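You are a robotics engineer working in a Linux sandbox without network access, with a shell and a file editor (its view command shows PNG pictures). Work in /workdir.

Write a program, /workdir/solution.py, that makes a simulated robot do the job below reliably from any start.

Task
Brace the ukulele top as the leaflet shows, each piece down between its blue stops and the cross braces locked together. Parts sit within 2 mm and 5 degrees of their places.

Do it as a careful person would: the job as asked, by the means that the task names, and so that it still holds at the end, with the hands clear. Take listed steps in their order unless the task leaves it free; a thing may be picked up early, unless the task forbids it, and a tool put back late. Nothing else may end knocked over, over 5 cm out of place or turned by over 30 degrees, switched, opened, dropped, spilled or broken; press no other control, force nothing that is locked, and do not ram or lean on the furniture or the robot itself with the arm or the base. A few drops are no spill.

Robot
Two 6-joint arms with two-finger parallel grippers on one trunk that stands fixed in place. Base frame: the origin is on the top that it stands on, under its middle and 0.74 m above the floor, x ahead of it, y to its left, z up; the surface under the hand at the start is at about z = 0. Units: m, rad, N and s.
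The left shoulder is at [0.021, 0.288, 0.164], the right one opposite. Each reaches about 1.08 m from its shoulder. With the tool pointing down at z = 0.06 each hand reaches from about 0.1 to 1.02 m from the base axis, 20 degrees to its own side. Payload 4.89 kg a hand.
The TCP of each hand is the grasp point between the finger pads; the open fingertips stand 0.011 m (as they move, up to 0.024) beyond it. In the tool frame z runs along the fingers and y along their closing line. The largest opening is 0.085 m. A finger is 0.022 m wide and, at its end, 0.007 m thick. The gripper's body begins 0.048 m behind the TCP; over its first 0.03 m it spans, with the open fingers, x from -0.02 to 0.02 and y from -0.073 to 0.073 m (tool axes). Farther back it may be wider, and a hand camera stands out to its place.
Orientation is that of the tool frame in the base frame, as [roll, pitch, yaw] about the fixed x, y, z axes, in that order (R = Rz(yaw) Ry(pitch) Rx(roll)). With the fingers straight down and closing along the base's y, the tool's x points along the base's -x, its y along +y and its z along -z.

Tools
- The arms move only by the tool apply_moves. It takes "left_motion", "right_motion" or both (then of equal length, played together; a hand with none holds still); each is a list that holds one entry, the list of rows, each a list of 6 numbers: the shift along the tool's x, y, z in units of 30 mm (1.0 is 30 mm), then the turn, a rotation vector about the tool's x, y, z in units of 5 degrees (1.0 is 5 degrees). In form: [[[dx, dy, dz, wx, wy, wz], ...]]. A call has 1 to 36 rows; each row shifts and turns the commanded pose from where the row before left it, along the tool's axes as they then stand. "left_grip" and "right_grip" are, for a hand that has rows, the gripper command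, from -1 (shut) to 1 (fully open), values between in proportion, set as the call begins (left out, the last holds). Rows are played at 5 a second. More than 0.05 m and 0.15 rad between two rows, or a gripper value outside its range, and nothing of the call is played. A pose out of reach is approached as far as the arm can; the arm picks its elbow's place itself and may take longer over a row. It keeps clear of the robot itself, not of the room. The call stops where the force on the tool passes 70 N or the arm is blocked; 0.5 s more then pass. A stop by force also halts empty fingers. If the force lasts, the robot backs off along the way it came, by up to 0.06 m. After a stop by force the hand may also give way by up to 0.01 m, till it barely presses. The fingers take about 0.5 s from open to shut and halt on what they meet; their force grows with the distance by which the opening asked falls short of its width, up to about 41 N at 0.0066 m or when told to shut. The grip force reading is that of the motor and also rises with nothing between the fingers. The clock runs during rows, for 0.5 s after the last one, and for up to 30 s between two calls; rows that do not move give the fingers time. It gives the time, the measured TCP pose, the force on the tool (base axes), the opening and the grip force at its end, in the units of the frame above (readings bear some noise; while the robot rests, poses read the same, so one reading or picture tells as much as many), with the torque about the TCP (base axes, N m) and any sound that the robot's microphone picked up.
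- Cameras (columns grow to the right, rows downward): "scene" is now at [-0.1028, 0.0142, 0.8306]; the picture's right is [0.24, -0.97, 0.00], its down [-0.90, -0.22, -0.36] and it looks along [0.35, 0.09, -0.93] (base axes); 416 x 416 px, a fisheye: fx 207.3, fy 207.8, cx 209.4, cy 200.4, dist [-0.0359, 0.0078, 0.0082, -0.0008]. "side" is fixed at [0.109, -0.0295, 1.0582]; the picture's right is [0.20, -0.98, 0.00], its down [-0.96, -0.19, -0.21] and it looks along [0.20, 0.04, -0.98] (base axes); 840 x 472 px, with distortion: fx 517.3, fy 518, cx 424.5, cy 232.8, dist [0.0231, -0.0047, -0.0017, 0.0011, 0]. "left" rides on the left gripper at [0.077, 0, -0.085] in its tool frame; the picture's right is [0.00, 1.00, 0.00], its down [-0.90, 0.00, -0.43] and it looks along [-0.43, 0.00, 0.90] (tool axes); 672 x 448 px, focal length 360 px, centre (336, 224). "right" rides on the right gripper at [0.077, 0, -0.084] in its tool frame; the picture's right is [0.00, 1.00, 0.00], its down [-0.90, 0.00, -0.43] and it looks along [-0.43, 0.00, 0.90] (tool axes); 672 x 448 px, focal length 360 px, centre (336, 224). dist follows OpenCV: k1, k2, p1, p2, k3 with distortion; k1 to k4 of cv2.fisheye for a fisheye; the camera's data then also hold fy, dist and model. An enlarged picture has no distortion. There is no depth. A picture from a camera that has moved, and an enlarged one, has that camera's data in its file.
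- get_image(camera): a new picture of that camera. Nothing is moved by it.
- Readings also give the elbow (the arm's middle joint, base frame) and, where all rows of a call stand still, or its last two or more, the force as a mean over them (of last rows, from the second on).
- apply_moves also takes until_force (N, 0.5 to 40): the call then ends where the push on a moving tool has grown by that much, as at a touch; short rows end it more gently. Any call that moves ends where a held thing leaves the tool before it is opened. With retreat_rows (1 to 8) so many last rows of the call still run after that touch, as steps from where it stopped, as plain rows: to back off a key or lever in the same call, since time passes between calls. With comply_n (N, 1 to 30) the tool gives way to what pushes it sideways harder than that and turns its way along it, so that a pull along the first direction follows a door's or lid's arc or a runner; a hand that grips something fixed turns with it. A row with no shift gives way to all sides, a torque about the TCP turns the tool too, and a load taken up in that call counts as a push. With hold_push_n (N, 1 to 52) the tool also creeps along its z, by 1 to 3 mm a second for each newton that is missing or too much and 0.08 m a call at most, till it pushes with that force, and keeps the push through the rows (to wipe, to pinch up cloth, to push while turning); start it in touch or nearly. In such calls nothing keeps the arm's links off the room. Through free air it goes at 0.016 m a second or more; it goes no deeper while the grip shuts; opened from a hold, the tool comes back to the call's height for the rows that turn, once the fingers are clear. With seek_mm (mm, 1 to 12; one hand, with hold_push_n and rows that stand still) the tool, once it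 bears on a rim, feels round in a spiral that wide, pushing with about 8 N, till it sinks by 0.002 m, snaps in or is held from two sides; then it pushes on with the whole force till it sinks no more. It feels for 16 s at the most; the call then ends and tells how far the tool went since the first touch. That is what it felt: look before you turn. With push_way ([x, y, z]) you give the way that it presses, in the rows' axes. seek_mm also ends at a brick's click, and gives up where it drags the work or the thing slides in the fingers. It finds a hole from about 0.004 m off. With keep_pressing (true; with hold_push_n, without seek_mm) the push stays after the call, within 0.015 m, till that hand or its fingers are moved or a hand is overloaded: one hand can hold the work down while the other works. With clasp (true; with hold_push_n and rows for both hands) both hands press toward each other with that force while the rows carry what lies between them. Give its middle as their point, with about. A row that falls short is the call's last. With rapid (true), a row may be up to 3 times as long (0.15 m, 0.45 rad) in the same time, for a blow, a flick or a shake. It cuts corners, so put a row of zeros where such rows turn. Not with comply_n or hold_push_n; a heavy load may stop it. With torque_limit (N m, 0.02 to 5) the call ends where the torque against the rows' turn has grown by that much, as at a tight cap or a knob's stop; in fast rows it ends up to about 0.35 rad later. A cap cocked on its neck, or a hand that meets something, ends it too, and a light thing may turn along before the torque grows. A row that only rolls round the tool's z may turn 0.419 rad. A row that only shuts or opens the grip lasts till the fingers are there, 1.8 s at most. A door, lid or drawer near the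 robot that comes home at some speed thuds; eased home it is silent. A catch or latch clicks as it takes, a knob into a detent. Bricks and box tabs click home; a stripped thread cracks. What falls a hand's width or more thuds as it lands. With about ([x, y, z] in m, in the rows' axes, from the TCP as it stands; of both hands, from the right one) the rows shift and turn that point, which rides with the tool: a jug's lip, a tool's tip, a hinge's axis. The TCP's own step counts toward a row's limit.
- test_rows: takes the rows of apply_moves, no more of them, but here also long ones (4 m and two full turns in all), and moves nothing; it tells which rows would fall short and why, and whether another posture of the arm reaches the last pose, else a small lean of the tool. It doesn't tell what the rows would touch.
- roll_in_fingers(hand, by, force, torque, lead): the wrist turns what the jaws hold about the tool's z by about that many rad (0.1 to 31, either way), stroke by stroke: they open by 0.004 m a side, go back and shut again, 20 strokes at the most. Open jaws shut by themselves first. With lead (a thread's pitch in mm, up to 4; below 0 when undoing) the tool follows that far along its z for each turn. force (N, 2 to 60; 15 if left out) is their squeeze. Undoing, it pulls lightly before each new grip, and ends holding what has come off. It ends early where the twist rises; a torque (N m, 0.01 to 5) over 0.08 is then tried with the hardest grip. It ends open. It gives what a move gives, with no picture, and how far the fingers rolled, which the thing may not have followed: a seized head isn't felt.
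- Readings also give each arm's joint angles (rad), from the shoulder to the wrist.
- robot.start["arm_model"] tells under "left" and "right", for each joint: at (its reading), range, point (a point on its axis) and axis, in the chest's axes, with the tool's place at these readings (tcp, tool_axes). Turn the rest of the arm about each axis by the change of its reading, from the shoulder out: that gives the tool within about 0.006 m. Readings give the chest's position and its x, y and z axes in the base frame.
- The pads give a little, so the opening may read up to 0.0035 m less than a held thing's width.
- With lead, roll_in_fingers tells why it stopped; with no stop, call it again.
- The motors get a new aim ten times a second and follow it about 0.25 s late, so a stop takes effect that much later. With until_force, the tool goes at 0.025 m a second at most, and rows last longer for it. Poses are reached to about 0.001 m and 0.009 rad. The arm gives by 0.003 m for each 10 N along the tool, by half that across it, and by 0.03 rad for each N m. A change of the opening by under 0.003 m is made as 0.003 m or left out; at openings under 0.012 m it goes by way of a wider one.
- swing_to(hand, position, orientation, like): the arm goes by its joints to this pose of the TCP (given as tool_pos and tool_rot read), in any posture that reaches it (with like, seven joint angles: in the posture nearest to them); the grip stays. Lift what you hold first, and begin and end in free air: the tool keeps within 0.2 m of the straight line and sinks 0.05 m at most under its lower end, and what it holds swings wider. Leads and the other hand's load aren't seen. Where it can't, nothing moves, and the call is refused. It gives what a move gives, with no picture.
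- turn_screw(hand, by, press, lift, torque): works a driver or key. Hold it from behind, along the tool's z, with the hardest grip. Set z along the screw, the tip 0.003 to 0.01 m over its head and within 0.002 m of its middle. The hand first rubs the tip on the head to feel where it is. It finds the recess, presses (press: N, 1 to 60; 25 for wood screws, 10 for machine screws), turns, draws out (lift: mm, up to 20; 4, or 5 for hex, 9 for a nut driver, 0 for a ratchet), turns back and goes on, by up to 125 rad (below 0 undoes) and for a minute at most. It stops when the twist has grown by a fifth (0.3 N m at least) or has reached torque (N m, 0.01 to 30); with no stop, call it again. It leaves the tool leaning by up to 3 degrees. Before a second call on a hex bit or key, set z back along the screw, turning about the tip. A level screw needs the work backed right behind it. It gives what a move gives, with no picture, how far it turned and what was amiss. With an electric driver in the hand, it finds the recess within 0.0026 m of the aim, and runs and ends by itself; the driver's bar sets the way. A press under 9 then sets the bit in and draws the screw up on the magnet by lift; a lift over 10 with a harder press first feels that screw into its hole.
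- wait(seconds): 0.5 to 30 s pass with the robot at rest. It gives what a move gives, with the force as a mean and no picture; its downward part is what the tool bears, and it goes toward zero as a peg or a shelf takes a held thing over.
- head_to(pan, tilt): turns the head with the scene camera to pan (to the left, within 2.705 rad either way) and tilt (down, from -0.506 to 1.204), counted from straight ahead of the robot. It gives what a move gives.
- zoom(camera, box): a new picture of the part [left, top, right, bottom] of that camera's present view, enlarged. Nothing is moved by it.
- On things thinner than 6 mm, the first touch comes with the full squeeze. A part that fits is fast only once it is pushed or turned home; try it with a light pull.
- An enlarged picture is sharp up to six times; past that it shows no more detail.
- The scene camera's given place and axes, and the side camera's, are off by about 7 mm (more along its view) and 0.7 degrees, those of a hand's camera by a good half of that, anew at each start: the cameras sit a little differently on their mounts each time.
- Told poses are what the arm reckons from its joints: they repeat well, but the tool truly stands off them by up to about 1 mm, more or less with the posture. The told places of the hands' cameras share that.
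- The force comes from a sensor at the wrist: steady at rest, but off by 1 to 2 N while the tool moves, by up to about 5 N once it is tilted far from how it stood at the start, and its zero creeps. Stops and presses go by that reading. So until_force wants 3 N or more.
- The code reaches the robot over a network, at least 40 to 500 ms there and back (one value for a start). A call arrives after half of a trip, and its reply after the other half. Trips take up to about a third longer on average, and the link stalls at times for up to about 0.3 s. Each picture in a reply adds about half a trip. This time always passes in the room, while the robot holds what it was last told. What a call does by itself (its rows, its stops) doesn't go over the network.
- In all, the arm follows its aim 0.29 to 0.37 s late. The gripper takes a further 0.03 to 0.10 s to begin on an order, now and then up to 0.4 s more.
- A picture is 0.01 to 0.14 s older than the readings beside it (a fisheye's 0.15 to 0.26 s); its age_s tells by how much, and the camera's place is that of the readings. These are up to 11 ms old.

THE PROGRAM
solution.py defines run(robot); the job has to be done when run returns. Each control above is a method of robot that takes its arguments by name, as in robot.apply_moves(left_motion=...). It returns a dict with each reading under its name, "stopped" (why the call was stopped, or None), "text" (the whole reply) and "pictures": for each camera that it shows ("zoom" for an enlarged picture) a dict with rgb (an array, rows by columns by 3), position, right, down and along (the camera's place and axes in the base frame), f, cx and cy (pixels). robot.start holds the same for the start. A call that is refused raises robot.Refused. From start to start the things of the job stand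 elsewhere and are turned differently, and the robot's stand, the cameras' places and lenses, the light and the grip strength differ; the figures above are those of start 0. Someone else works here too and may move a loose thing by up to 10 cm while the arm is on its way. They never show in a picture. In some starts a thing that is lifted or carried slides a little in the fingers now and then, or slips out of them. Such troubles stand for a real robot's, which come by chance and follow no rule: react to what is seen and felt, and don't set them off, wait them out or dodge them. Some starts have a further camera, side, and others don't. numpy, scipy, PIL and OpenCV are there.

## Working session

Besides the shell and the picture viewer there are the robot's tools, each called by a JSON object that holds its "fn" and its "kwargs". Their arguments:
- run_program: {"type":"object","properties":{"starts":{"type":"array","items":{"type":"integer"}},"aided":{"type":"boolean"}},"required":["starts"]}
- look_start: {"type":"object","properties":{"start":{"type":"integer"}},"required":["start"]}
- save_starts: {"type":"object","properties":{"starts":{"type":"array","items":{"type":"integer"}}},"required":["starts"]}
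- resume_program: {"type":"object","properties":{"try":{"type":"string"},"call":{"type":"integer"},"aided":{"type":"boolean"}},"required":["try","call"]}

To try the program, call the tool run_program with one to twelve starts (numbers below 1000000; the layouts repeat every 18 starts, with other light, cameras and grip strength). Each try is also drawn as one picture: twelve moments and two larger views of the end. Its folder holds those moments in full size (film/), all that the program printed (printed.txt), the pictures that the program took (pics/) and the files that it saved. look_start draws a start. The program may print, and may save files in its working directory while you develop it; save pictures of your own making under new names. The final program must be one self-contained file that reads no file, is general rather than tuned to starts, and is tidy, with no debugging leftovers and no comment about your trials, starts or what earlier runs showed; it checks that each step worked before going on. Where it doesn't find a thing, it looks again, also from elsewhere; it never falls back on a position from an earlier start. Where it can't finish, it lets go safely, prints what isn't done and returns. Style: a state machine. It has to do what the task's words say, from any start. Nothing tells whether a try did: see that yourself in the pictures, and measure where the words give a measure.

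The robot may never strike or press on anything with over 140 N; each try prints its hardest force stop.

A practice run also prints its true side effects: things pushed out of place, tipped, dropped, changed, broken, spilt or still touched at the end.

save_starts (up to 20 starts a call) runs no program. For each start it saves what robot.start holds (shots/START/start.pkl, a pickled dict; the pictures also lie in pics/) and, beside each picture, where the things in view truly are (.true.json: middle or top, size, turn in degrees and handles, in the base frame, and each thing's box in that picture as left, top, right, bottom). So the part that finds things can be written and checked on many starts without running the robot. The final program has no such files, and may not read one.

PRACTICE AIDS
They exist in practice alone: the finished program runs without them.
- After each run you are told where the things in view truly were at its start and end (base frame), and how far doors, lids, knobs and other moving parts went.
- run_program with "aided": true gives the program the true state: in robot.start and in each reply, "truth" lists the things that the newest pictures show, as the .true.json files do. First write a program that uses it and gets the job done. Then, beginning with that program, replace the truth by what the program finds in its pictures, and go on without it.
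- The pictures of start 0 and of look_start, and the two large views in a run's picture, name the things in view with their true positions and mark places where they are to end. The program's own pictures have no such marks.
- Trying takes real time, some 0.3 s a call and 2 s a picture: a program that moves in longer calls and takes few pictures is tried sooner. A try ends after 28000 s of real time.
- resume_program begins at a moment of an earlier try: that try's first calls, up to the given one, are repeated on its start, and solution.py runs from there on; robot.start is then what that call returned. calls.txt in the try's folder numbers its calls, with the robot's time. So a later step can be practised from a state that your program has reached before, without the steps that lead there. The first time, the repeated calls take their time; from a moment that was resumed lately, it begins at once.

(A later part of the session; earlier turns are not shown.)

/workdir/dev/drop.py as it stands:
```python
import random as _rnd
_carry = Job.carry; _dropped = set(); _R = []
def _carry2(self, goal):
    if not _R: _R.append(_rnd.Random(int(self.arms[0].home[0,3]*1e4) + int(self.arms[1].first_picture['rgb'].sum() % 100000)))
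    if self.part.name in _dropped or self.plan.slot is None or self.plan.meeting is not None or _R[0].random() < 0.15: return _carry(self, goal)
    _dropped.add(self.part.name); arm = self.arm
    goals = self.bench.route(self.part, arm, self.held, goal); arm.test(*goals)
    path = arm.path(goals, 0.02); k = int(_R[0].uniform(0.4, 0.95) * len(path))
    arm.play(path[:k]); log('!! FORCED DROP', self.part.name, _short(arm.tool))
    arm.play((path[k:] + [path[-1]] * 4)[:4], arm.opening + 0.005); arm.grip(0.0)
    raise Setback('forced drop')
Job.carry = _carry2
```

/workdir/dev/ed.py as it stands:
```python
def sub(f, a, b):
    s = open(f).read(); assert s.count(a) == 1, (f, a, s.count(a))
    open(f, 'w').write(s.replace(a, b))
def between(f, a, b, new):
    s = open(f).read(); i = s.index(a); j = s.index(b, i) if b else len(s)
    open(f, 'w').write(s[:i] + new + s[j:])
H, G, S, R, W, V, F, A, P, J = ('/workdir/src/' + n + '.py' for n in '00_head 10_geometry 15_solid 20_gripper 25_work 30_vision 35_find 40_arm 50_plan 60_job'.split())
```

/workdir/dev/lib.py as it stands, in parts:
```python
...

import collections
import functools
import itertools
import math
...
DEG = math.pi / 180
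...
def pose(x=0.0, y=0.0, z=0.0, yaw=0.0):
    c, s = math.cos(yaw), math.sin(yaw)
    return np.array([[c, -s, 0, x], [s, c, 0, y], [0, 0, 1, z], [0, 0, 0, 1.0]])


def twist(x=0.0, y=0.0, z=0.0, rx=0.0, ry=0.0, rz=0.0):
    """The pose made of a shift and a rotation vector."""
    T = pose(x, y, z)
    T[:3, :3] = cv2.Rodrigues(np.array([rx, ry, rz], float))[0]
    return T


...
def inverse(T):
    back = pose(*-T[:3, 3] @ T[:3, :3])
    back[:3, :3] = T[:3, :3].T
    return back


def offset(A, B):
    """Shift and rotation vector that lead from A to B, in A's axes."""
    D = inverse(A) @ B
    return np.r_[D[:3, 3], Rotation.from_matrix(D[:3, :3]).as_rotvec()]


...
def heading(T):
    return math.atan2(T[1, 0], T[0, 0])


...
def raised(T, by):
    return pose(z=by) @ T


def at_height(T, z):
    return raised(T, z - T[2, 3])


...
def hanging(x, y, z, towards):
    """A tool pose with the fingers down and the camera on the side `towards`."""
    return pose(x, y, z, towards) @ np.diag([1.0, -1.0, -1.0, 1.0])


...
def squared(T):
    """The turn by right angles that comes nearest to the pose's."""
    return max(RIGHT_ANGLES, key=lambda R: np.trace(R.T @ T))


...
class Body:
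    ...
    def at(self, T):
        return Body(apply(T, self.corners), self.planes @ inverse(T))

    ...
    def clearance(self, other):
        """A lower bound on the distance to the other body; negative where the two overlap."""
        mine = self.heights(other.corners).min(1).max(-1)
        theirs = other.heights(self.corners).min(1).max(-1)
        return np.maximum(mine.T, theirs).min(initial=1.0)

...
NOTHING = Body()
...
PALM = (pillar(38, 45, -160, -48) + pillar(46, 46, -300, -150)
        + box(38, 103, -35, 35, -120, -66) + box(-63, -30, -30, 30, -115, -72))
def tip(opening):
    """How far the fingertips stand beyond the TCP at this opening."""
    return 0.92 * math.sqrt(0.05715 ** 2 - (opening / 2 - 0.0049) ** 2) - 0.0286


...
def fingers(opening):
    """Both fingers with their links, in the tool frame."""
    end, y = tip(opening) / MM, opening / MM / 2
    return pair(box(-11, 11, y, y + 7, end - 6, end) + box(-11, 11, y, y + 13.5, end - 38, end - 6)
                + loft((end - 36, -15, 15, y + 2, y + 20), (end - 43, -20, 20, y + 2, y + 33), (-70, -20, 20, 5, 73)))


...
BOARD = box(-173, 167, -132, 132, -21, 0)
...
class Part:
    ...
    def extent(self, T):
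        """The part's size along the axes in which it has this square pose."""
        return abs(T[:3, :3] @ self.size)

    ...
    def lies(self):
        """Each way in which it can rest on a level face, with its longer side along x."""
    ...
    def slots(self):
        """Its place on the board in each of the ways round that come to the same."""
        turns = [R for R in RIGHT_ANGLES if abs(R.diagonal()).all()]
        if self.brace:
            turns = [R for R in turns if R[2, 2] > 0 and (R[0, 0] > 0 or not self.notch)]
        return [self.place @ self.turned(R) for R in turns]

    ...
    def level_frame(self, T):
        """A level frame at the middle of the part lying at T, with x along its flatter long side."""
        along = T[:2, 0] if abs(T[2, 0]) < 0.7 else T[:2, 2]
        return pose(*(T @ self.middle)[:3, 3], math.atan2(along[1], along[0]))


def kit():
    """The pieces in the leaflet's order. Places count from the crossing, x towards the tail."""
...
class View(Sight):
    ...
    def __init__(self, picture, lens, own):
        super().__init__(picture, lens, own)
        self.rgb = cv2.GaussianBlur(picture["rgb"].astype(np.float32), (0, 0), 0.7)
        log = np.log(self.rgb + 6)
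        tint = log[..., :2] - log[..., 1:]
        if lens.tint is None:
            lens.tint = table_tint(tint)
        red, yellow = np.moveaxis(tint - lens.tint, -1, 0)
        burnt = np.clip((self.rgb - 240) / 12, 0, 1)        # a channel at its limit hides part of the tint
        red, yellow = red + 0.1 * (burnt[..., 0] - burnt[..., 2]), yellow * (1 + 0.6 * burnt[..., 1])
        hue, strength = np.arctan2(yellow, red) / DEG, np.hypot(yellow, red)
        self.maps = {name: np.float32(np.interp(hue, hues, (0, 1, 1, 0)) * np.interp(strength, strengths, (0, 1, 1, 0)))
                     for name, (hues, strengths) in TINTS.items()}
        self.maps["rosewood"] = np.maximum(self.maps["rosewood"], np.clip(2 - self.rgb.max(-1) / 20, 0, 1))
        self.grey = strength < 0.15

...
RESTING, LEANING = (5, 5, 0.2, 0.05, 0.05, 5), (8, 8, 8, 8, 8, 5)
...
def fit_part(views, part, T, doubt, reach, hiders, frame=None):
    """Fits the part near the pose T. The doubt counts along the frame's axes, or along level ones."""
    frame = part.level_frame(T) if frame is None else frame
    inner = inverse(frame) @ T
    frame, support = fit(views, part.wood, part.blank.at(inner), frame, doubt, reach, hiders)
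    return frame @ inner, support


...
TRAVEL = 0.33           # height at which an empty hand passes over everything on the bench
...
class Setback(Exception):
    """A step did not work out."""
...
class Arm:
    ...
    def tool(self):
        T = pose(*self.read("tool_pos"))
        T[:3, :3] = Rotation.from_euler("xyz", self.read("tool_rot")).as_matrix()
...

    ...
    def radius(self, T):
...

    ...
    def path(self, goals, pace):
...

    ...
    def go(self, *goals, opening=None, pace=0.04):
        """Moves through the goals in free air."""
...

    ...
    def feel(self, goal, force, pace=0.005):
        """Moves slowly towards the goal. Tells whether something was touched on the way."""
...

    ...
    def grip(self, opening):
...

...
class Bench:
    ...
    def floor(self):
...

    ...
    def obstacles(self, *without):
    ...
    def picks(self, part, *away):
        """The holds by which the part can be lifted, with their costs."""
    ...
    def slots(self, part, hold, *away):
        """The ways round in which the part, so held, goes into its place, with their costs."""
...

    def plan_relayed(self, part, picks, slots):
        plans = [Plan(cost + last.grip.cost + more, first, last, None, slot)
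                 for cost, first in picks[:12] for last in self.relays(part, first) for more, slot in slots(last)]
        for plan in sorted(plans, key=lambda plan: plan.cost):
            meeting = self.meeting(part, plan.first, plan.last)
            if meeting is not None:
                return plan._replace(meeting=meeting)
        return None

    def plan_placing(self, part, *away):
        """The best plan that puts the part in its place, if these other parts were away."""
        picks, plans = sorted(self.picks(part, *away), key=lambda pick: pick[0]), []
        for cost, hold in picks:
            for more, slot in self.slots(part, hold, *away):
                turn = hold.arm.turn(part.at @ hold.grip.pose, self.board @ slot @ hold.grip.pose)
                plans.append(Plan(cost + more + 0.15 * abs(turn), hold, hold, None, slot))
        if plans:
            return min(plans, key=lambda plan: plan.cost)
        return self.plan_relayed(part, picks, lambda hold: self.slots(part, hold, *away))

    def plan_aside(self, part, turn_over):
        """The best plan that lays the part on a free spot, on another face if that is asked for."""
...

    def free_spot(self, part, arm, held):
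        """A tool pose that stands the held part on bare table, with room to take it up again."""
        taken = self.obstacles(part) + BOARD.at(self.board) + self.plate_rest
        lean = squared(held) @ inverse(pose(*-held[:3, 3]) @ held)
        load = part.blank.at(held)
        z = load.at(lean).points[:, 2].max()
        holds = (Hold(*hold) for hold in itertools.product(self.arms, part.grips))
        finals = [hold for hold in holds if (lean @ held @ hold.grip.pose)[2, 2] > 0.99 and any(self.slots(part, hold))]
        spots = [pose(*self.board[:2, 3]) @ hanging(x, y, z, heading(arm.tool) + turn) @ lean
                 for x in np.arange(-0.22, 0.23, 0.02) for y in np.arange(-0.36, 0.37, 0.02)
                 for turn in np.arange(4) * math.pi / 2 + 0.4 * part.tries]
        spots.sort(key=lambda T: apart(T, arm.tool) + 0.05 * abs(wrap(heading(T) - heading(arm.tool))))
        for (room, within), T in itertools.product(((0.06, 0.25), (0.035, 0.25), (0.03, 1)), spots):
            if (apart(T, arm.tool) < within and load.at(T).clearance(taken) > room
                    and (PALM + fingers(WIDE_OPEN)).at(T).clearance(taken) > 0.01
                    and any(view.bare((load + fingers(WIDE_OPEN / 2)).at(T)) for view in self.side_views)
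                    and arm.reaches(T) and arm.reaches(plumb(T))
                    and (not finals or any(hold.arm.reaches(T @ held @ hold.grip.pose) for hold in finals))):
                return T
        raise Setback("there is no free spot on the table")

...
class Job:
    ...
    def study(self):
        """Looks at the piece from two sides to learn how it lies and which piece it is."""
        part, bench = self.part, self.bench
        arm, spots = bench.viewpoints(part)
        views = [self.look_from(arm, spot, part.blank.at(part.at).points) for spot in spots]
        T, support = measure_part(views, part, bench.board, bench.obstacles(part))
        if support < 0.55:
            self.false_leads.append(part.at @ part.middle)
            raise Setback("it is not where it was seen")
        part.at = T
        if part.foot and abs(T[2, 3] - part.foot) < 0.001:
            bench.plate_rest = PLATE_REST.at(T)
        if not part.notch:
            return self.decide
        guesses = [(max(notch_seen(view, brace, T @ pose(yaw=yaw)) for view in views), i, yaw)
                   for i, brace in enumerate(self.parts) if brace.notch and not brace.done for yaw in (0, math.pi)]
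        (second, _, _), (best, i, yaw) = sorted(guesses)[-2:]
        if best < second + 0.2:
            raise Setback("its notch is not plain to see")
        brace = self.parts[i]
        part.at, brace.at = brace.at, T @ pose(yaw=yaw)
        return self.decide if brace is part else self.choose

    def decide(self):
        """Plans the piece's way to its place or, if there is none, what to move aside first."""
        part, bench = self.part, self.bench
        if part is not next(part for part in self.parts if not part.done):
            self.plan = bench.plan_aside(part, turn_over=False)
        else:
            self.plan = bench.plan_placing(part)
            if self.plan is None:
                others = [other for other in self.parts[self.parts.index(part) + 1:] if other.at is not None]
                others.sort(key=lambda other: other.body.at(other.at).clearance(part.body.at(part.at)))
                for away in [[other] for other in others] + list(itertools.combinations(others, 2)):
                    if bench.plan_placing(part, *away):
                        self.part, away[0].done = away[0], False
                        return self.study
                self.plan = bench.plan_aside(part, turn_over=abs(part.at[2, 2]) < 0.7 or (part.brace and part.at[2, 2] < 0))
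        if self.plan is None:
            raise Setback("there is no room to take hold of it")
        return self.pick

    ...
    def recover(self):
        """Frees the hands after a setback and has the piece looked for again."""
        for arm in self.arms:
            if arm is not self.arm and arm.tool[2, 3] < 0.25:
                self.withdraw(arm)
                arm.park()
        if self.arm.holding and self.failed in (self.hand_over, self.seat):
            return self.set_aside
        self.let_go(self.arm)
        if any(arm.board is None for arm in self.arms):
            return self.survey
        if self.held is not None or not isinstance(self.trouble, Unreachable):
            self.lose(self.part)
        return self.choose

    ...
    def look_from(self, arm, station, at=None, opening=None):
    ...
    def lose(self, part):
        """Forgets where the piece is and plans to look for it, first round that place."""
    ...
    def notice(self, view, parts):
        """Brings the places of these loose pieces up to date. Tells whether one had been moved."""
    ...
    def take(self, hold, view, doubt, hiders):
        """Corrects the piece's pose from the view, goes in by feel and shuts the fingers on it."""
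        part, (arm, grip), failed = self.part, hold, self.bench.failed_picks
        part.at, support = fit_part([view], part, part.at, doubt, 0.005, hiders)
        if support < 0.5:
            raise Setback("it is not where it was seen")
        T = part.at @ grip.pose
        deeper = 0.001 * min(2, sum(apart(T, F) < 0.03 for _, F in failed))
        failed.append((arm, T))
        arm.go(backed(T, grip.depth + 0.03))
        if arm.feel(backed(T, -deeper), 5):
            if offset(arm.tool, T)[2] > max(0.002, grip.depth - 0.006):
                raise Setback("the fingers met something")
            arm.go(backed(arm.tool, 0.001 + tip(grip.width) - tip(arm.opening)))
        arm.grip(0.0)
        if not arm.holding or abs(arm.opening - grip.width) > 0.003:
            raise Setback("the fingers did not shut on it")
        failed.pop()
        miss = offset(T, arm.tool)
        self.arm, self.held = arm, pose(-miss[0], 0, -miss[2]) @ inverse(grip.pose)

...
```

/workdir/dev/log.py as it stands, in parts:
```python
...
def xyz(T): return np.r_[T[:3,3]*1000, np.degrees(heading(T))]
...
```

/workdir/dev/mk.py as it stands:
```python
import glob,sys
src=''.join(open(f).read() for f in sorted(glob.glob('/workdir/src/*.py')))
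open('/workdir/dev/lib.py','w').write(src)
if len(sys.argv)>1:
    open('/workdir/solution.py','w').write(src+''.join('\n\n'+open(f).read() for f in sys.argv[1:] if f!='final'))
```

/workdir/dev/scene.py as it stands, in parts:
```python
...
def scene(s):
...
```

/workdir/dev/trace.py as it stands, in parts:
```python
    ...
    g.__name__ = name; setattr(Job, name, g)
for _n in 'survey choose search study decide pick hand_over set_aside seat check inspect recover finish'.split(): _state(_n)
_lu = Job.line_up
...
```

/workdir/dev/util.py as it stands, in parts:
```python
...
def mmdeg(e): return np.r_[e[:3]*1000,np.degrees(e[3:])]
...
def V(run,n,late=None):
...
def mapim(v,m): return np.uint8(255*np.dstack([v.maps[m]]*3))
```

```bash
cd /workdir && cat > /tmp/e.py <<'E'
import sys; sys.path.insert(0,'dev')
from ed import *
sub(V,'''        self.maps["rosewood"] = np.maximum(self.maps["rosewood"], np.clip(2 - self.rgb.max(-1) / 20, 0, 1))
''','''        light = self.rgb.max(-1)
        shaded = np.clip(4.2 - 10 * light / np.median(light[::4, ::4]), 0, 1) * np.clip(red / 0.08, 0, 1)
        self.maps["rosewood"] = np.float32(np.max([self.maps["rosewood"], shaded, np.clip(2 - light / 20, 0, 1)], 0))
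''')
E
python3 /tmp/e.py; python3 dev/mk.py; python3 dev/q17.py; python3 dev/q14.py | grep -v ' 90\.\| 8[0-9]\.\| 7[0-9]\.'; grep -B9 'did not shut\|not plain' runs/023_start{15,16,3}/log.txt | cut -d/ -f3- | cut -c8-170
```

```text
15 1.0 1196.6
16 0.9411764705882353 1202.6
23 1.0 1196.6
24 1.0 1193.7
019_start4 [2092.8, 2101.9] [0.37 0.07 0.02]
     8 0.012 [0. 0. 0. 0. 0. 0.] -> [-0.68  0.92 -1.62 -0.53  0.39  0.03] 0.93
     8 0.004 [-0.68  0.92 -1.62 -0.53  0.39  0.03] -> [-0.7   1.06 -2.22 -0.    0.41  0.14] 0.81
     0.2 0.004 [-0.68  1.06  0.    0.    0.    0.14] -> [-0.79  1.13 -0.12 -0.    0.    0.  ] 0.8
019_start5 [1622.3, 1529.8] [0.37 0.07 0.02]
     8 0.012 [0. 0. 0. 0. 0. 0.] -> [ 1.2   1.32 -1.03  0.31  0.03  0.34] 0.8
     8 0.004 [ 1.2   1.32 -1.03  0.31  0.03  0.34] -> [ 1.32  1.4  -1.75  0.1  -0.03  0.33] 0.8
     0.2 0.004 [1.32 1.39 0.   0.   0.   0.33] -> [ 1.73  1.33 -0.09  0.    0.    0.36] 0.8
017_start3 [1501.3, 1569.6] [0.37 0.07 0.02]
     8 0.012 [0. 0. 0. 0. 0. 0.] -> [ 0.65  1.81 -0.75  1.57  0.03  0.53] 0.98
     8 0.004 [ 0.65  1.81 -0.75  1.57  0.03  0.53] -> [ 0.71  1.86 -0.98  2.04 -0.01  0.52] 0.92
     0.2 0.004 [0.72 1.77 0.   0.   0.   0.52] -> [ 0.96  1.87 -0.07  0.    0.    0.46] 0.95
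-== decide bridge plate t139 call56 cpu17
-   plan (2.48 left [0.0 0.0 24.8 180.0]^180 24.00 left [0.0 0.0 24.8 180.0]^180 None [74.0 0.0 0.0 90.0]^0)
-== pick bridge plate t139 call56 cpu18
-  #58 t145 l [326.9 405.2 114.7 -87.6] e[1.4 -0.5 0.0 -0.0 0.1 0.1] F[0.6 0.7 0.6] M[-0.8 0.7 0.1] w35.9 g0 
-  #59 pic v016 left
-    fit rosewood [0.1 -1.9 -0.1 -0.0 0.0 -0.1] 1.00
-  #60 t147 l [328.5 407.4 58.9 -87.6] e[-0.6 -0.3 -0.5 -0.0 0.1 0.1] F[-0.2 -0.1 0.6] M[0.1 -0.3 0.1] w35.9 g0 
-  #61 t150 l [328.0 406.5 24.5 -87.6] e[0.2 0.3 0.1 -0.0 0.1 0.1] F[-0.3 0.4 0.5] M[-0.6 -0.5 0.1] w35.9 g0 
-  #62 t152 l [328.0 406.5 24.5 -87.6] e[0.0 0.0 0.0 0.0 0.0 0.0] F[0.0 0.4 0.5] M[-0.5 0.0 0.1] w0.0 g26 
:!! SETBACK bridge plate pick the fingers did not shut on it

-    fit rosewood [0.0 0.1 -0.0 0.0 -0.0 -0.0] 1.00
-== choose bridge plate t282 call115 cpu33
-== study lower cross brace t282 call115 cpu33
-  #117 t289 l [449.8 498.7 361.5 179.8] e[0.2 -1.3 -1.5 -0.2 -0.1 0.2] F[1.0 -0.1 0.3] M[0.3 1.2 0.1] w31.9 g0 
-  #119 t296 r [252.7 -233.4 329.6 3.7] e[-0.3 -0.0 0.4 -0.1 -0.3 0.2] F[-0.5 -0.2 -0.1] M[0.2 -0.7 -0.1] w85.3 g0 
-  #120 pic v028 right
-  #122 t300 r [238.4 -34.0 330.1 3.9] e[-1.0 0.1 -0.1 0.1 0.1 0.0] F[-0.5 -0.3 -0.6] M[0.6 -0.9 0.0] w85.3 g0 
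-  #123 pic v029 right
-   measure lower cross brace ([146.5 -141.2 -0.0 3.9]^0 1.00)
:!! SETBACK lower cross brace study its notch is not plain to see

-  #176 t413 r [390.1 158.4 329.5 -23.2] e[-0.2 -0.0 0.5 -0.5 -0.0 0.0] F[-0.3 -0.2 -0.7] M[0.4 -0.4 0.0] w27.9 g0 
-  #177 pic v044 right
-  #179 t418 r [280.5 -251.6 328.2 -23.2] e[0.6 0.0 1.8 0.3 0.2 -0.0] F[-1.0 -0.1 -0.2] M[0.2 -1.3 0.0] w27.9 g0 
-  #180 pic v045 right
-   measure lower cross brace ([275.4 -11.6 24.9 137.2]^90 0.97)
-   notch lower cross brace [275.4 -11.6 24.9 -42.8]^90 0.48
-   notch lower cross brace [275.4 -11.6 24.9 -42.8]^90 0.46
-   notch upper cross brace [275.4 -11.6 24.9 137.2]^90 0.33
-   notch upper cross brace [275.4 -11.6 24.9 -42.8]^90 0.22
:!! SETBACK lower cross brace study its notch is not plain to see

-== decide bridge plate t123 call56 cpu17
-   plan (2.34 left [0.0 0.0 24.8 0.0]^180 24.00 left [0.0 0.0 24.8 0.0]^180 None [74.0 0.0 0.0 90.0]^0)
-== pick bridge plate t123 call56 cpu18
-  #59 t136 l [368.1 107.8 135.8 36.6] e[0.2 -1.0 -0.4 0.1 0.0 0.1] F[-0.3 -0.2 0.4] M[0.2 -0.4 -0.2] w36.1 g0 
-  #60 pic v017 left
-    fit rosewood [-0.5 -2.2 -0.0 -0.0 -0.0 0.0] 1.00
-  #61 t139 l [369.8 104.9 79.2 36.6] e[0.3 0.1 -0.0 0.1 0.0 0.2] F[-0.2 -0.3 -0.3] M[0.4 -0.3 0.0] w36.1 g0 
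-  #62 t142 l [369.8 104.6 45.1 36.6] e[0.1 0.4 0.3 0.1 0.0 0.2] F[-0.4 0.2 0.0] M[-0.4 -0.7 0.0] w36.1 g0 
-  #63 t143 l [369.8 104.6 45.2 36.6] e[0.0 -0.0 -0.1 0.0 0.0 0.0] F[-0.5 -0.2 0.6] M[0.3 -0.7 0.1] w0.0 g20 
:!! SETBACK bridge plate pick the fingers did not shut on it

-== decide neck block t88 call41 cpu18
-   plan (0.28 left [0.0 0.0 53.3 0.0]^180 28.00 left [0.0 0.0 53.3 0.0]^180 None None)
-== pick neck block t88 call41 cpu18
-  #43 t98 l [301.3 306.7 143.8 121.5] e[0.5 -0.9 -0.9 0.1 -0.1 -0.3] F[-0.1 -0.4 -0.1] M[0.6 -0.2 0.1] w40.0 g0 
-  #44 pic v014 left
-    fit mahogany [-2.6 -0.5 -0.1 -0.0 0.0 0.8] 1.00
-  #45 t100 l [305.0 304.7 104.2 122.0] e[-0.6 0.7 0.6 -0.3 0.2 -0.0] F[0.0 0.3 -0.4] M[-0.5 -0.1 0.2] w40.0 g0 
-  #46 t103 l [304.0 304.5 52.6 122.0] e[-0.3 -0.2 0.2 0.4 -0.0 0.1] F[0.1 0.4 0.1] M[-0.6 0.2 0.1] w40.0 g0 
-  #47 t105 l [303.9 304.5 52.6 122.0] e[0.1 -0.1 0.0 0.0 0.0 0.0] F[0.0 0.4 0.3] M[-0.6 0.0 0.1] w0.0 g34 
:!! SETBACK neck block pick the fingers did not shut on it
```

```bash
cd /workdir && grep -E 'pic v0(1[0-9]|2[0-2]) .*\||did not shut' runs/023_start{15,16,3}/log.txt | cut -d/ -f2- | cut -c8-170; sed -n '/FORCED DROP lower/,$p' runs/023_start15/log.txt | grep -v '== choose\| t[0-9]* [rl] ' | cut -c1-170 | head -36;  sed -n '/== decide bridge/,/== study/p' runs/023_start15/log.txt | head -20 | cut -c1-170
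```

```text
rt15/log.txt:  #53 pic v014 left | bridg ([0.329, 0.406, 0.003], -88.0, 0)
rt15/log.txt:!! SETBACK bridge plate pick the fingers did not shut on it
rt15/log.txt:  #67 pic v017 left | bridg ([0.271, 0.335, 0.003], -88.0, 0)
rt15/log.txt:  #91 pic v022 left | bridg ([0.314, 0.346, 0.003], -87.0, 0)
rt16/log.txt:  #50 pic v014 left | bridg ([0.369, 0.104, 0.023], -144.0, 0)
rt16/log.txt:!! SETBACK bridge plate pick the fingers did not shut on it
rt16/log.txt:  #67 pic v018 left | bridg ([0.311, 0.065, 0.023], -144.0, 0)
rt3/log.txt:!! SETBACK neck block pick the fingers did not shut on it
rt3/log.txt:  #51 pic v015 left | neck  ([0.25, 0.304, 0.026], -54.0, 0)
rt3/log.txt:  #73 pic v020 left | bridg ([0.37, 0.182, 0.027], -53.0, 18)
!! FORCED DROP lower cross brace [291.8 -17.4 73.5 -30.2]^180
!! SETBACK lower cross brace seat forced drop
== recover lower cross brace t341 call143 cpu37
== search lower cross brace t344 call144 cpu37
  #147 pic v035 right | lower ([0.27, -0.019, 0.028], -42.0, 115)
   sight lower cross brace [275.8 -12.8 24.8 137.1]^90
== study lower cross brace t351 call147 cpu39
  #150 pic v036 right
  #153 pic v037 right
   measure lower cross brace ([275.3 -11.6 24.8 137.3]^90 0.88)
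   notch lower cross brace [275.3 -11.6 24.8 -42.7]^90 0.53
   notch lower cross brace [275.3 -11.6 24.8 -42.7]^90 0.49
== decide lower cross brace t363 call153 cpu39
   plan (1.55 right [-60.0 21.5 8.0 180.0]^90 16.00 left [18.0 0.0 27.0 0.0]^180 [330.0 94.3 104.3 180.0]^45 [16.3 16.3 0.0 45.0]^0)
== pick lower cross brace t363 call153 cpu40
  #157 pic v038 right
    fit spruce [3.0 -0.5 0.1 -0.0 -0.0 0.0] 0.25
!! SETBACK lower cross brace pick it is not where it was seen
== recover lower cross brace t374 call157 cpu40
== search lower cross brace t377 call158 cpu40
  #161 pic v039 right
   sight lower cross brace [276.4 -13.1 24.8 137.1]^90
== study lower cross brace t382 call161 cpu42
  #164 pic v040 right
  #167 pic v041 right
   measure lower cross brace ([275.8 -12.7 24.9 137.4]^90 0.92)
   notch lower cross brace [275.8 -12.7 24.9 -42.6]^90 0.56
   notch lower cross brace [275.8 -12.7 24.9 -42.6]^90 0.51
== decide lower cross brace t391 call167 cpu42
   plan (1.55 right [-60.0 21.5 8.0 180.0]^90 16.00 left [18.0 0.0 27.0 0.0]^180 [330.0 94.3 104.3 180.0]^45 [16.3 16.3 0.0 45.0]^0)
== pick lower cross brace t391 call167 cpu43
  #170 pic v042 right
    fit spruce [1.6 0.1 0.1 -0.0 -0.0 -0.2] 0.25
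!! SETBACK lower cross brace pick it is not where it was seen
== recover lower cross brace t397 call170 cpu43
== search lower cross brace t400 call171 cpu43
== decide bridge plate t92 call37 cpu12
   plan (6.86 left [0.0 -8.5 15.9 90.0]^151 64.00 left [0.0 -8.5 15.9 90.0]^151 None None)
== pick bridge plate t92 call37 cpu16
  #40 t107 l [260.0 305.9 102.9 159.8] e[0.2 0.1 1.1 0.2 0.1 -0.1] F[0.1 -0.5 0.4] M[1.4 0.1 -0.1] w76.4 g0 
  #41 pic v012 left
    fit rosewood [1.2 -2.0 0.0 -0.0 -0.0 0.0] 1.00
  #42 t109 l [241.2 314.3 60.4 160.1] e[-0.4 0.2 -0.6 -0.2 0.0 -0.3] F[-0.4 0.6 1.0] M[-0.1 -1.0 0.4] w76.4 g0 
  #43 t112 l [223.0 320.8 24.4 159.4] e[-0.7 0.0 0.1 0.0 0.1 0.3] F[0.3 0.7 0.6] M[-0.4 0.2 0.7] w76.4 g0 
  #44 t114 l [223.1 320.7 24.4 159.4] e[-0.1 -0.1 -0.1 -0.0 -0.1 0.0] F[0.3 0.5 0.6] M[-0.1 0.3 0.6] w64.0 g32 
  #45 pic v013 left
    fit rosewood [0.7 0.1 0.0 -0.0 -0.0 -0.1] 0.94
== set_aside bridge plate t114 call45 cpu16
  #47 t120 l [337.1 407.0 33.1 -177.9] e[0.8 0.6 0.5 -0.0 -0.1 0.1] F[0.6 1.3 0.3] M[-0.9 0.8 1.1] w64.0 g32 
  #48 t123 l [338.0 406.7 20.9 -177.9] e[5.7 0.3 -10.3 -0.1 -0.1 0.1] F[0.7 0.2 0.8] M[0.7 1.1 0.6] w64.0 g32 row 10 (left hand): the force on the tool changed
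  #49 t124 l [338.0 406.7 20.9 -177.9] e[0.0 0.0 0.0 0.0 0.0 0.0] F[0.8 0.0 0.5] M[0.7 0.8 0.3] w72.9 g0 
  #50 t127 l [371.8 407.7 82.2 -177.9] e[-0.4 -0.2 -0.0 0.0 0.0 -0.0] F[0.2 0.4 0.1] M[0.2 0.4 0.4] w72.9 g0 
== choose bridge plate t127 call50 cpu17
== study bridge plate t127 call50 cpu17
== decide bridge plate t139 call56 cpu17
   plan (2.48 left [0.0 0.0 24.8 180.0]^180 24.00 left [0.0 0.0 24.8 180.0]^180 None [74.0 0.0 0.0 90.0]^0)
```

```bash
cd /workdir && cat > dev/q19.py <<'E'
from util import *
import lib
p=kit()[1]; ims=[]; run='023_start15'
vs=[V(run,n) for n in (36,37,38,29)]
for v in vs: v.lens=vs[0].lens
B=vs[0].board; hid=sum((q.stops for q in kit()),NOTHING).at(B)
T0=pose(.270,-.019,.028,137.3*DEG)
for sg in (1,-1):
  for r in (90,115):
    T=T0@twist(rx=sg*r*DEG)@inverse(p.middle)
    T,s=fit_part(vs[:2],p,T,LEANING,0.004,hid); T,s=fit_part(vs[:2],p,T,LEANING,0.004,hid); print(sg*r,mmdeg(offset(T0,T@p.middle)),s, fit_part([vs[2]],p,T,RESTING,0.005,hid)[1])
for v in vs: ims.append(np.vstack([np.uint8(v.rgb[...,::-1]),mapim(v,'spruce')]))
cv2.imwrite('view/a.png',cv2.resize(np.hstack(ims),None,fx=.6,fy=.6,interpolation=cv2.INTER_AREA))
E
python3 dev/q19.py
```

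```text
90 [-4.45 -0.63 -2.19 63.57  0.34 -0.14] 0.2727272727272727 0.375
115 [ -0.68  -0.79  -1.07 117.18   0.17  -0.22] 0.2727272727272727 0.375
-90 [  1.18  -1.22  -1.95 -98.28   0.3    0.36] 0.9735099337748344 0.5
-115 [   2.29   -0.52   -4.35 -116.38    0.21    0.61] 0.9666666666666667 0.5
```

View /workdir/view/a.png

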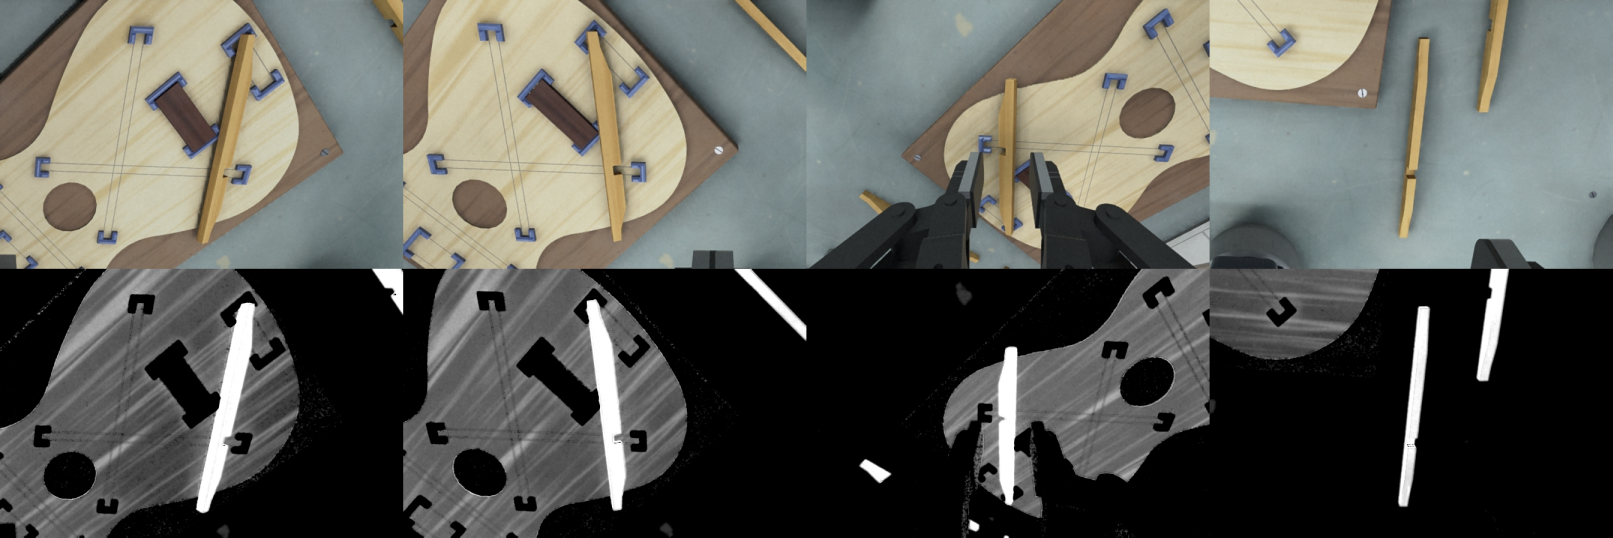

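```bash
cd /workdir && cat > /tmp/e.py <<'E'
import sys; sys.path.insert(0,'dev')
from ed import *
sub(H,'import collections\n','import collections\nimport copy\n')
sub(P,'''        return self.plan_relayed(part, picks, lambda hold: self.slots(part, hold, *away))
''','''        return self.plan_relayed(part, picks, lambda hold: self.slots(part, hold, *away))
''')
sub(P,'''    def plan_relayed(self, part, picks, slots):
''','''    def plan_relayed(self, part, picks, slots):
        """The best plan with a change of hands. It is only trusted for a part that lies on the table."""
        if part.blank.at(part.at).clearance(BOARD.at(self.board)) < 0.01:
            return None
''')
sub(P,'''    def free_spot(self''','''    def plan_drag(self, part):
        """An arm and two tool poses between which shut fingers can draw the part into the open."""
        frame, around = part.level_frame(part.at), self.obstacles(part) + self.floor()
        _, width, height = part.extent(squared(inverse(frame) @ part.at))
        body, hand, moved = part.blank.at(raised(part.at, 0.004)), PALM + fingers(0.0), copy.copy(part)
        starts = [raised(frame, height / 2 + tip(0.0)) @ hanging(0, side * (width / 2 + 0.007), 0, yaw)
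                  for side in (0, 0.5, -0.5, 1, -1) for yaw in np.arange(4) * math.pi / 2]
        for distance, way in itertools.product((0.025, 0.04, 0.06, 0.09), heading(frame) + np.arange(8) * math.pi / 4):
            steps = [pose(d * math.cos(way), d * math.sin(way)) for d in np.linspace(0, distance, 10)]
            moved.at = steps[-1] @ part.at
            if all(body.at(S).clearance(around) > -0.001 for S in steps[2:]) and any(self.picks(moved, part)):
                for T, arm in itertools.product(starts, sorted(self.arms, key=lambda arm: arm.radius(frame))):
                    if (all(hand.at(S @ T).clearance(around) > 0.003 for S in steps)
                            and all(map(arm.reaches, (T, steps[-1] @ T, at_height(T, TRAVEL))))):
                        return arm, T, steps[-1] @ T
        raise Setback("there is no room to take hold of it")

    def free_spot(self''')
sub(J,'''        if self.plan is None:
            raise Setback("there is no room to take hold of it")
        return self.pick
''','''        return self.drag if self.plan is None else self.pick

    def drag(self):
        """Draws a piece that the fingers cannot get round into the open, pressing lightly on its top."""
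        arm, start, goal = self.bench.plan_drag(self.part)
        if self.notice(self.look_from(arm, raised(start, 0.09), opening=0.04), self.parts):
            return self.choose
        arm.go(raised(start, 0.025), opening=0.0)
        if not arm.feel(raised(start, -0.006), 4, 0.002) or arm.tool[2, 3] > start[2, 3] + 0.006:
            raise Setback("it is not where it was seen")
        arm.go(raised(arm.tool, -0.002))
        arm.feel(at_height(goal, arm.tool[2, 3]), 15)
        arm.go(raised(arm.tool, 0.06), pace=0.015)
        self.part.at = goal @ inverse(start) @ self.part.at
        self.lose(self.part)
        return self.choose
''')
sub(J,'''        if best < second + 0.2:
            raise Setback("its notch is not plain to see")
''','''        if best < second + 0.2:
            self.plan = bench.plan_aside(part, turn_over=False) if part.tries % 2 else None
            if self.plan is None:
                raise Setback("its notch is not plain to see")
            return self.pick
''')
sub(J,'''        part.at, support = fit_part([view], part, part.at, doubt, 0.005, hiders)
        if support < 0.5:
            raise Setback("it is not where it was seen")
''','''        T, support = fit_part([view], part, part.at, doubt, 0.005, hiders)
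        if support < 0.6:
            T, support = fit_part([view], part, part.at, (5, 5, 3, 8, 3, 5), 0.005, hiders)
        if support < 0.24:
            raise Setback("it is not where it was seen")
        part.at = T
''')
sub(J,'''        arm.grip(0.0)
        if not arm.holding or''','''        arm.grip(grip.width - 0.011 if grip.width > 0.025 else 0.0)     # shut fingers would reach deeper
        if not arm.holding or''')
sub(J,'''        if self.arm.holding and self.failed in (self.hand_over, self.seat):''','''        if self.arm.holding and self.held is not None and self.failed != self.set_aside:''')
sub('dev/trace.py',"'survey choose search study decide pick","'survey search study decide drag pick")
E
python3 /tmp/e.py; python3 dev/mk.py dev/log.py dev/trace.py dev/drop.py
cat > dev/t9.py <<'E'
from scene import *
job=scene(16); b=job.bench
for p in job.parts[:1]: p.at=b.board@p.place; p.done=True
p=job.parts[1]
for T in (pose(.3,-.119,0,-3*DEG),pose(.36,-.106,0,0),pose(.382,-.122,0,-4*DEG)@p.lies()[1],pose(.37,-.110,0,0)@p.lies()[1],pose(.508,.05,0,90*DEG)@p.lies()[3]):
    p.at=T; t=time.time(); print(len(list(b.picks(p))),end=' '); a,s,g=b.plan_drag(p); print(a.name,xyz(s),xyz(g),round(time.time()-t,1))
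E
python3 dev/t9.py
```

```text
0 right [ 300.   -119.     39.78   87.  ] [ 275.03 -117.69   39.78   87.  ] 0.0
0 right [ 360.   -117.     39.78   90.  ] [ 360.   -142.     39.78   90.  ] 0.0
0 right [ 382.   -122.     31.78   -4.  ] [ 363.13 -138.4    31.78   -4.  ] 0.0
0 right [ 370.   -117.5    31.78    0.  ] [ 370.   -142.5    31.78    0.  ] 0.0
0 left [515.5   50.    31.78 180.  ] [540.5   50.    31.78 180.  ] 0.0
```

```bash
cd /workdir && sed -i 's/itertools.product((0.025, 0.04, 0.06, 0.09), heading/itertools.product((0.04, 0.025, 0.06, 0.09), heading/' src/50_plan.py && python3 dev/mk.py dev/log.py dev/trace.py dev/drop.py
```

```text
(no output)
```

{"fn": "run_program", "kwargs": {"starts": [15,16,1,3], "aided": true}}

```text
start 15: the program ran to its end; ended at 957 s after 424 calls; force stops 0; side effects: none; picture: runs/024_start15/film.png
truly, at the start (base frame, m): lower cross brace middle [0.147, -0.142, 0.008], turned 4.0 degrees; upper cross brace middle [0.281, -0.188, 0.008], turned 6.0 degrees; straight brace middle [0.455, -0.223, 0.008], turned -65.0 degrees; bridge plate middle [0.214, 0.324, 0.012], turned -111.0 degrees; ukulele neck block middle [0.499, 0.348, 0.026], turned 171.0 degrees; ukulele end block middle [0.411, 0.323, 0.029], turned -115.0 degrees; leaflet middle [0.633, 0.01, 0.133], turned -86.0 degrees; wing nut middle [0.368, -0.34, 0.009], turned -54.0 degrees; drilled fretboard middle [0.478, -0.57, 0.015], turned -90.0 degrees; bridge plate rest middle [0.214, 0.324, 0.005], turned -111.0 degrees; wing nut middle [0.318, -0.34, 0.009], turned -66.0 degrees; fretboard rest middle [0.453, -0.57, 0.006], turned -90.0 degrees
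truly, at the end (base frame, m): lower cross brace middle [0.334, 0.05, 0.029], turned -45.0 degrees; upper cross brace middle [0.302, 0.05, 0.029], turned -135.0 degrees; straight brace middle [0.318, 0.168, 0.028], turned 0.0 degrees; bridge plate middle [0.318, -0.008, 0.023], turned -180.0 degrees; ukulele neck block middle [0.318, 0.21, 0.047], turned 180.0 degrees; ukulele end block middle [0.318, -0.076, 0.05], turned 180.0 degrees; drilled fretboard middle [0.478, -0.57, 0.015], turned -90.0 degrees; truss rod middle [0.415, -0.57, 0.017], turned -90.0 degrees; fretboard rest middle [0.453, -0.57, 0.006], turned -90.0 degrees; leaflet middle [0.397, 0.77, 0.133], turned -90.0 degrees; wing nut middle [0.368, -0.34, 0.009], turned -54.0 degrees; leaflet middle [0.642, -0.73, 0.133], turned -90.0 degrees; wing nut middle [0.318, -0.34, 0.009], turned -66.0 degrees; wing nut middle [0.268, -0.34, 0.009], turned -78.0 degrees; scrap tray middle [0.203, 0.52, 0.015], turned -90.0 degrees
lower cross brace, study: its notch is not plain to see
lower cross brace, seat: forced drop
upper cross brace, seat: forced drop
straight brace, pick: the fingers did not shut on it
straight brace, seat: forced drop
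end block, seat: forced drop
neck block, seat: forced drop
The top is braced.

start 16: the program ran to its end; ended at 1738 s after 735 calls; force stops 0; side effects: none; picture: runs/024_start16/film.png
truly, at the start (base frame, m): lower cross brace middle [0.283, -0.15, 0.008], turned 3.0 degrees; upper cross brace middle [0.264, -0.211, 0.008], turned 15.0 degrees; straight brace middle [0.489, -0.245, 0.008], turned 85.0 degrees; bridge plate middle [0.375, 0.332, 0.012], turned -68.0 degrees; ukulele neck block middle [0.295, 0.295, 0.026], turned 119.0 degrees; ukulele end block middle [0.497, 0.33, 0.029], turned -107.0 degrees; leaflet middle [0.666, 0.023, 0.133], turned -93.0 degrees; wing nut middle [0.418, -0.34, 0.009], turned -54.0 degrees; wing nut middle [0.368, -0.34, 0.009], turned -66.0 degrees; wing nut middle [0.318, -0.34, 0.009], turned -78.0 degrees; bridge plate rest middle [0.375, 0.332, 0.005], turned -68.0 degrees; wing nut middle [0.268, -0.34, 0.009], turned -90.0 degrees
truly, at the end (base frame, m): lower cross brace middle [0.384, 0.05, 0.029], turned -45.0 degrees; upper cross brace middle [0.352, 0.049, 0.029], turned -135.0 degrees; straight brace middle [0.368, 0.168, 0.028], turned 0.0 degrees; bridge plate middle [0.368, -0.008, 0.023], turned 180.0 degrees; ukulele neck block middle [0.295, 0.295, 0.026], turned 119.0 degrees; ukulele end block middle [0.365, -0.207, 0.007], turned -105.0 degrees; truss rod middle [0.465, -0.57, 0.017], turned -90.0 degrees; drilled fretboard middle [0.528, -0.57, 0.015], turned -90.0 degrees; fretboard rest middle [0.503, -0.57, 0.006], turned -90.0 degrees; wing nut middle [0.418, -0.34, 0.009], turned -54.0 degrees; leaflet middle [0.447, 0.77, 0.133], turned -90.0 degrees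; wing nut middle [0.368, -0.34, 0.009], turned -66.0 degrees; bridge plate rest middle [0.375, 0.333, 0.005], turned -68.0 degrees; scrap tray middle [0.253, 0.52, 0.015], turned -90.0 degrees; wing nut middle [0.318, -0.34, 0.009], turned -78.0 degrees; wing nut middle [0.268, -0.34, 0.009], turned -90.0 degrees
bridge plate, seat: forced drop
bridge plate, pick: it does not sit right in the fingers
lower cross brace, seat: forced drop
lower cross brace, study: there is no clear view of it
upper cross brace, seat: forced drop
straight brace, seat: forced drop
end block, seat: stopped in row 13 (left hand): the held thing left the tool; the commanded pose is now the measured one
end block, seat: forced drop
Not in place: end block, neck block

start 1: the program ran to its end; ended at 1134 s after 556 calls; force stops 0; side effects: none; picture: runs/024_start1/film.png
truly, at the start (base frame, m): lower cross brace middle [0.379, -0.112, 0.008], turned 5.0 degrees; upper cross brace middle [0.332, -0.168, 0.008], turned 10.0 degrees; straight brace middle [0.535, -0.162, 0.008], turned 98.0 degrees; bridge plate middle [0.353, 0.387, 0.012], turned -73.0 degrees; ukulele neck block middle [0.602, 0.281, 0.026], turned -23.0 degrees; ukulele end block middle [0.533, 0.339, 0.029], turned -110.0 degrees; leaflet middle [0.684, 0.02, 0.133], turned -86.0 degrees; wing nut middle [0.418, -0.29, 0.009], turned -54.0 degrees; wing nut middle [0.368, -0.29, 0.009], turned -66.0 degrees; bridge plate rest middle [0.353, 0.387, 0.005], turned -73.0 degrees; wing nut middle [0.318, -0.29, 0.009], turned -78.0 degrees; wing nut middle [0.268, -0.29, 0.009], turned -90.0 degrees
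truly, at the end (base frame, m): lower cross brace middle [0.385, 0.099, 0.029], turned -45.0 degrees; upper cross brace middle [0.351, 0.099, 0.029], turned -135.0 degrees; straight brace middle [0.368, 0.218, 0.028], turned 0.0 degrees; bridge plate middle [0.368, 0.042, 0.023], turned 179.0 degrees; ukulele neck block middle [0.602, 0.281, 0.026], turned -23.0 degrees; ukulele end block middle [0.451, 0.348, 0.026], turned -22.0 degrees; bridge plate rest middle [0.353, 0.387, 0.005], turned -73.0 degrees; scrap tray middle [0.253, 0.57, 0.015], turned -90.0 degrees; leaflet middle [0.447, 0.82, 0.133], turned -90.0 degrees; strap thumb nut middle [0.146, 0.702, 0.069], turned -90.0 degrees
arm would meet the other arm; short by 0.022 m and 0.0 rad; another posture of the arm reaches the last pose)
end block, study: right hand would fall short: row 2, 3, 4 (row 2: the arm would meet the other arm; short by 0.022 m and 0.0 rad; another posture of the arm reaches the last pose)
end block, study: right hand would fall short: row 2, 3, 4 (row 2: the arm would meet the other arm; short by 0.022 m and 0.0 rad; another posture of the arm reaches the last pose)
end block, study: right hand would fall short: row 2, 3, 4 (row 2: the arm would meet the other arm; short by 0.022 m and 0.0 rad; another posture of the arm reaches the last pose)
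end block, study: right hand would fall short: row 2, 3, 4 (row 2: the arm would meet the other arm; short by 0.022 m and 0.0 rad; another posture of the arm reaches the last pose)
end block, study: right hand would fall short: row 2, 3, 4 (row 2: the arm would meet the other arm; short by 0.022 m and 0.0 rad; another posture of the arm reaches the last pose)
end block, study: right hand would fall short: row 2, 3, 4 (row 2: the arm would meet the other arm; short by 0.022 m and 0.0 rad; another posture of the arm reaches the last pose)
end block, study: right hand would fall short: row 2, 3, 4 (row 2: the arm would meet the other arm; short by 0.022 m and 0.0 rad; another posture of the arm reaches the last pose)
end block, study: right hand would fall short: row 2, 3, 4 (row 2: the arm would meet the other arm; short by 0.022 m and 0.0 rad; another posture of the arm reaches the last pose)
end block, study: right hand would fall short: row 2, 3, 4 (row 2: the arm would meet the other arm; short by 0.022 m and 0.0 rad; another posture of the arm reaches the last pose)
end block, study: right hand would fall short: row 2, 3, 4 (row 2: the arm would meet the other arm; short by 0.022 m and 0.0 rad; another posture of the arm reaches the last pose)
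end block, study: right hand would fall short: row 2, 3, 4 (row 2: the arm would meet the other arm; short by 0.022 m and 0.0 rad; another posture of the arm reaches the last pose)
end block, study: right hand would fall short: row 2, 3, 4 (row 2: the arm would meet the other arm; short by 0.022 m and 0.0 rad; another posture of the arm reaches the last pose)
end block, finish: right hand would fall short: row 2, 3, 4 (row 2: the arm would meet the other arm; short by 0.022 m and 0.0 rad; another posture of the arm reaches the last pose)
Not in place: end block, neck block

start 3: the program ran to its end; ended at 1227 s after 585 calls; force stops 0; side effects: none; picture: runs/024_start3/film.png
truly, at the start (base frame, m): lower cross brace middle [0.39, -0.148, 0.008], turned -6.0 degrees; upper cross brace middle [0.334, -0.24, 0.008], turned -159.0 degrees; straight brace middle [0.485, -0.249, 0.008], turned -86.0 degrees; bridge plate middle [0.373, 0.319, 0.012], turned -78.0 degrees; ukulele neck block middle [0.304, 0.305, 0.026], turned -58.0 degrees; ukulele end block middle [0.458, 0.312, 0.029], turned -102.0 degrees; leaflet middle [0.665, 0.026, 0.133], turned -94.0 degrees; wing nut middle [0.418, -0.34, 0.009], turned -54.0 degrees; bridge plate rest middle [0.373, 0.319, 0.005], turned -78.0 degrees; wing nut middle [0.368, -0.34, 0.009], turned -66.0 degrees; wing nut middle [0.318, -0.34, 0.009], turned -78.0 degrees; drilled fretboard middle [0.528, -0.57, 0.015], turned -90.0 degrees; wing nut middle [0.268, -0.34, 0.009], turned -90.0 degrees
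truly, at the end (base frame, m): lower cross brace middle [0.384, 0.05, 0.029], turned -45.0 degrees; upper cross brace middle [0.352, 0.05, 0.029], turned -135.0 degrees; straight brace middle [0.368, 0.168, 0.028], turned 0.0 degrees; bridge plate middle [0.368, -0.008, 0.023], turned 0.0 degrees; ukulele neck block middle [0.408, 0.427, 0.026], turned -35.0 degrees; ukulele end block middle [0.53, 0.319, 0.007], turned 72.0 degrees; bridge plate rest middle [0.373, 0.319, 0.005], turned -78.0 degrees; scrap tray middle [0.253, 0.52, 0.015], turned -90.0 degrees; leaflet middle [0.447, 0.77, 0.133], turned -90.0 degrees; leaflet middle [0.665, 0.026, 0.133], turned -94.0 degrees; strap thumb nut middle [0.146, 0.652, 0.069], turned -90.0 degrees
its end (1 is at the shoulder); short by 0.017 m and 0.0 rad; another posture of the arm reaches the last pose)
end block, search: right hand would fall short: row 2, 3 (row 2: joint 3 at its end (1 is at the shoulder); short by 0.017 m and 0.0 rad; another posture of the arm reaches the last pose)
end block, search: right hand would fall short: row 2, 3 (row 2: joint 3 at its end (1 is at the shoulder); short by 0.017 m and 0.0 rad; another posture of the arm reaches the last pose)
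end block, search: right hand would fall short: row 2, 3, 15, 16, 17, 18, 19, 20, 21, 22, 23 (row 2: joint 3 at its end (1 is at the shoulder); short by 0.017 m and 0.0 rad; another posture of the arm reaches the last pose)
end block, search: right hand would fall short: row 2, 3, 14, 15, 16, 17, 18, 19, 20, 21, 22, 23 (row 2: joint 3 at its end (1 is at the shoulder); short by 0.017 m and 0.0 rad; another posture of the arm reaches the last pose)
end block, search: right hand would fall short: row 2, 3 (row 2: joint 3 at its end (1 is at the shoulder); short by 0.017 m and 0.0 rad; another posture of the arm reaches the last pose)
end block, search: right hand would fall short: row 2, 3 (row 2: joint 3 at its end (1 is at the shoulder); short by 0.017 m and 0.0 rad; another posture of the arm reaches the last pose)
end block, search: right hand would fall short: row 2, 3 (row 2: joint 3 at its end (1 is at the shoulder); short by 0.017 m and 0.0 rad; another posture of the arm reaches the last pose)
end block, search: right hand would fall short: row 2, 3 (row 2: joint 3 at its end (1 is at the shoulder); short by 0.017 m and 0.0 rad; another posture of the arm reaches the last pose)
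end block, search: right hand would fall short: row 2, 3 (row 2: joint 3 at its end (1 is at the shoulder); short by 0.017 m and 0.0 rad; another posture of the arm reaches the last pose)
end block, search: right hand would fall short: row 2, 3 (row 2: joint 3 at its end (1 is at the shoulder); short by 0.017 m and 0.0 rad; another posture of the arm reaches the last pose)
end block, search: right hand would fall short: row 2, 3, 22, 23, 24, 25, 26 (row 2: joint 3 at its end (1 is at the shoulder); short by 0.017 m and 0.0 rad; another posture of the arm reaches the last pose)
end block, finish: right hand would fall short: row 2, 3 (row 2: joint 3 at its end (1 is at the shoulder); short by 0.017 m and 0.0 rad; another posture of the arm reaches the last pose)
Not in place: end block, neck block
```

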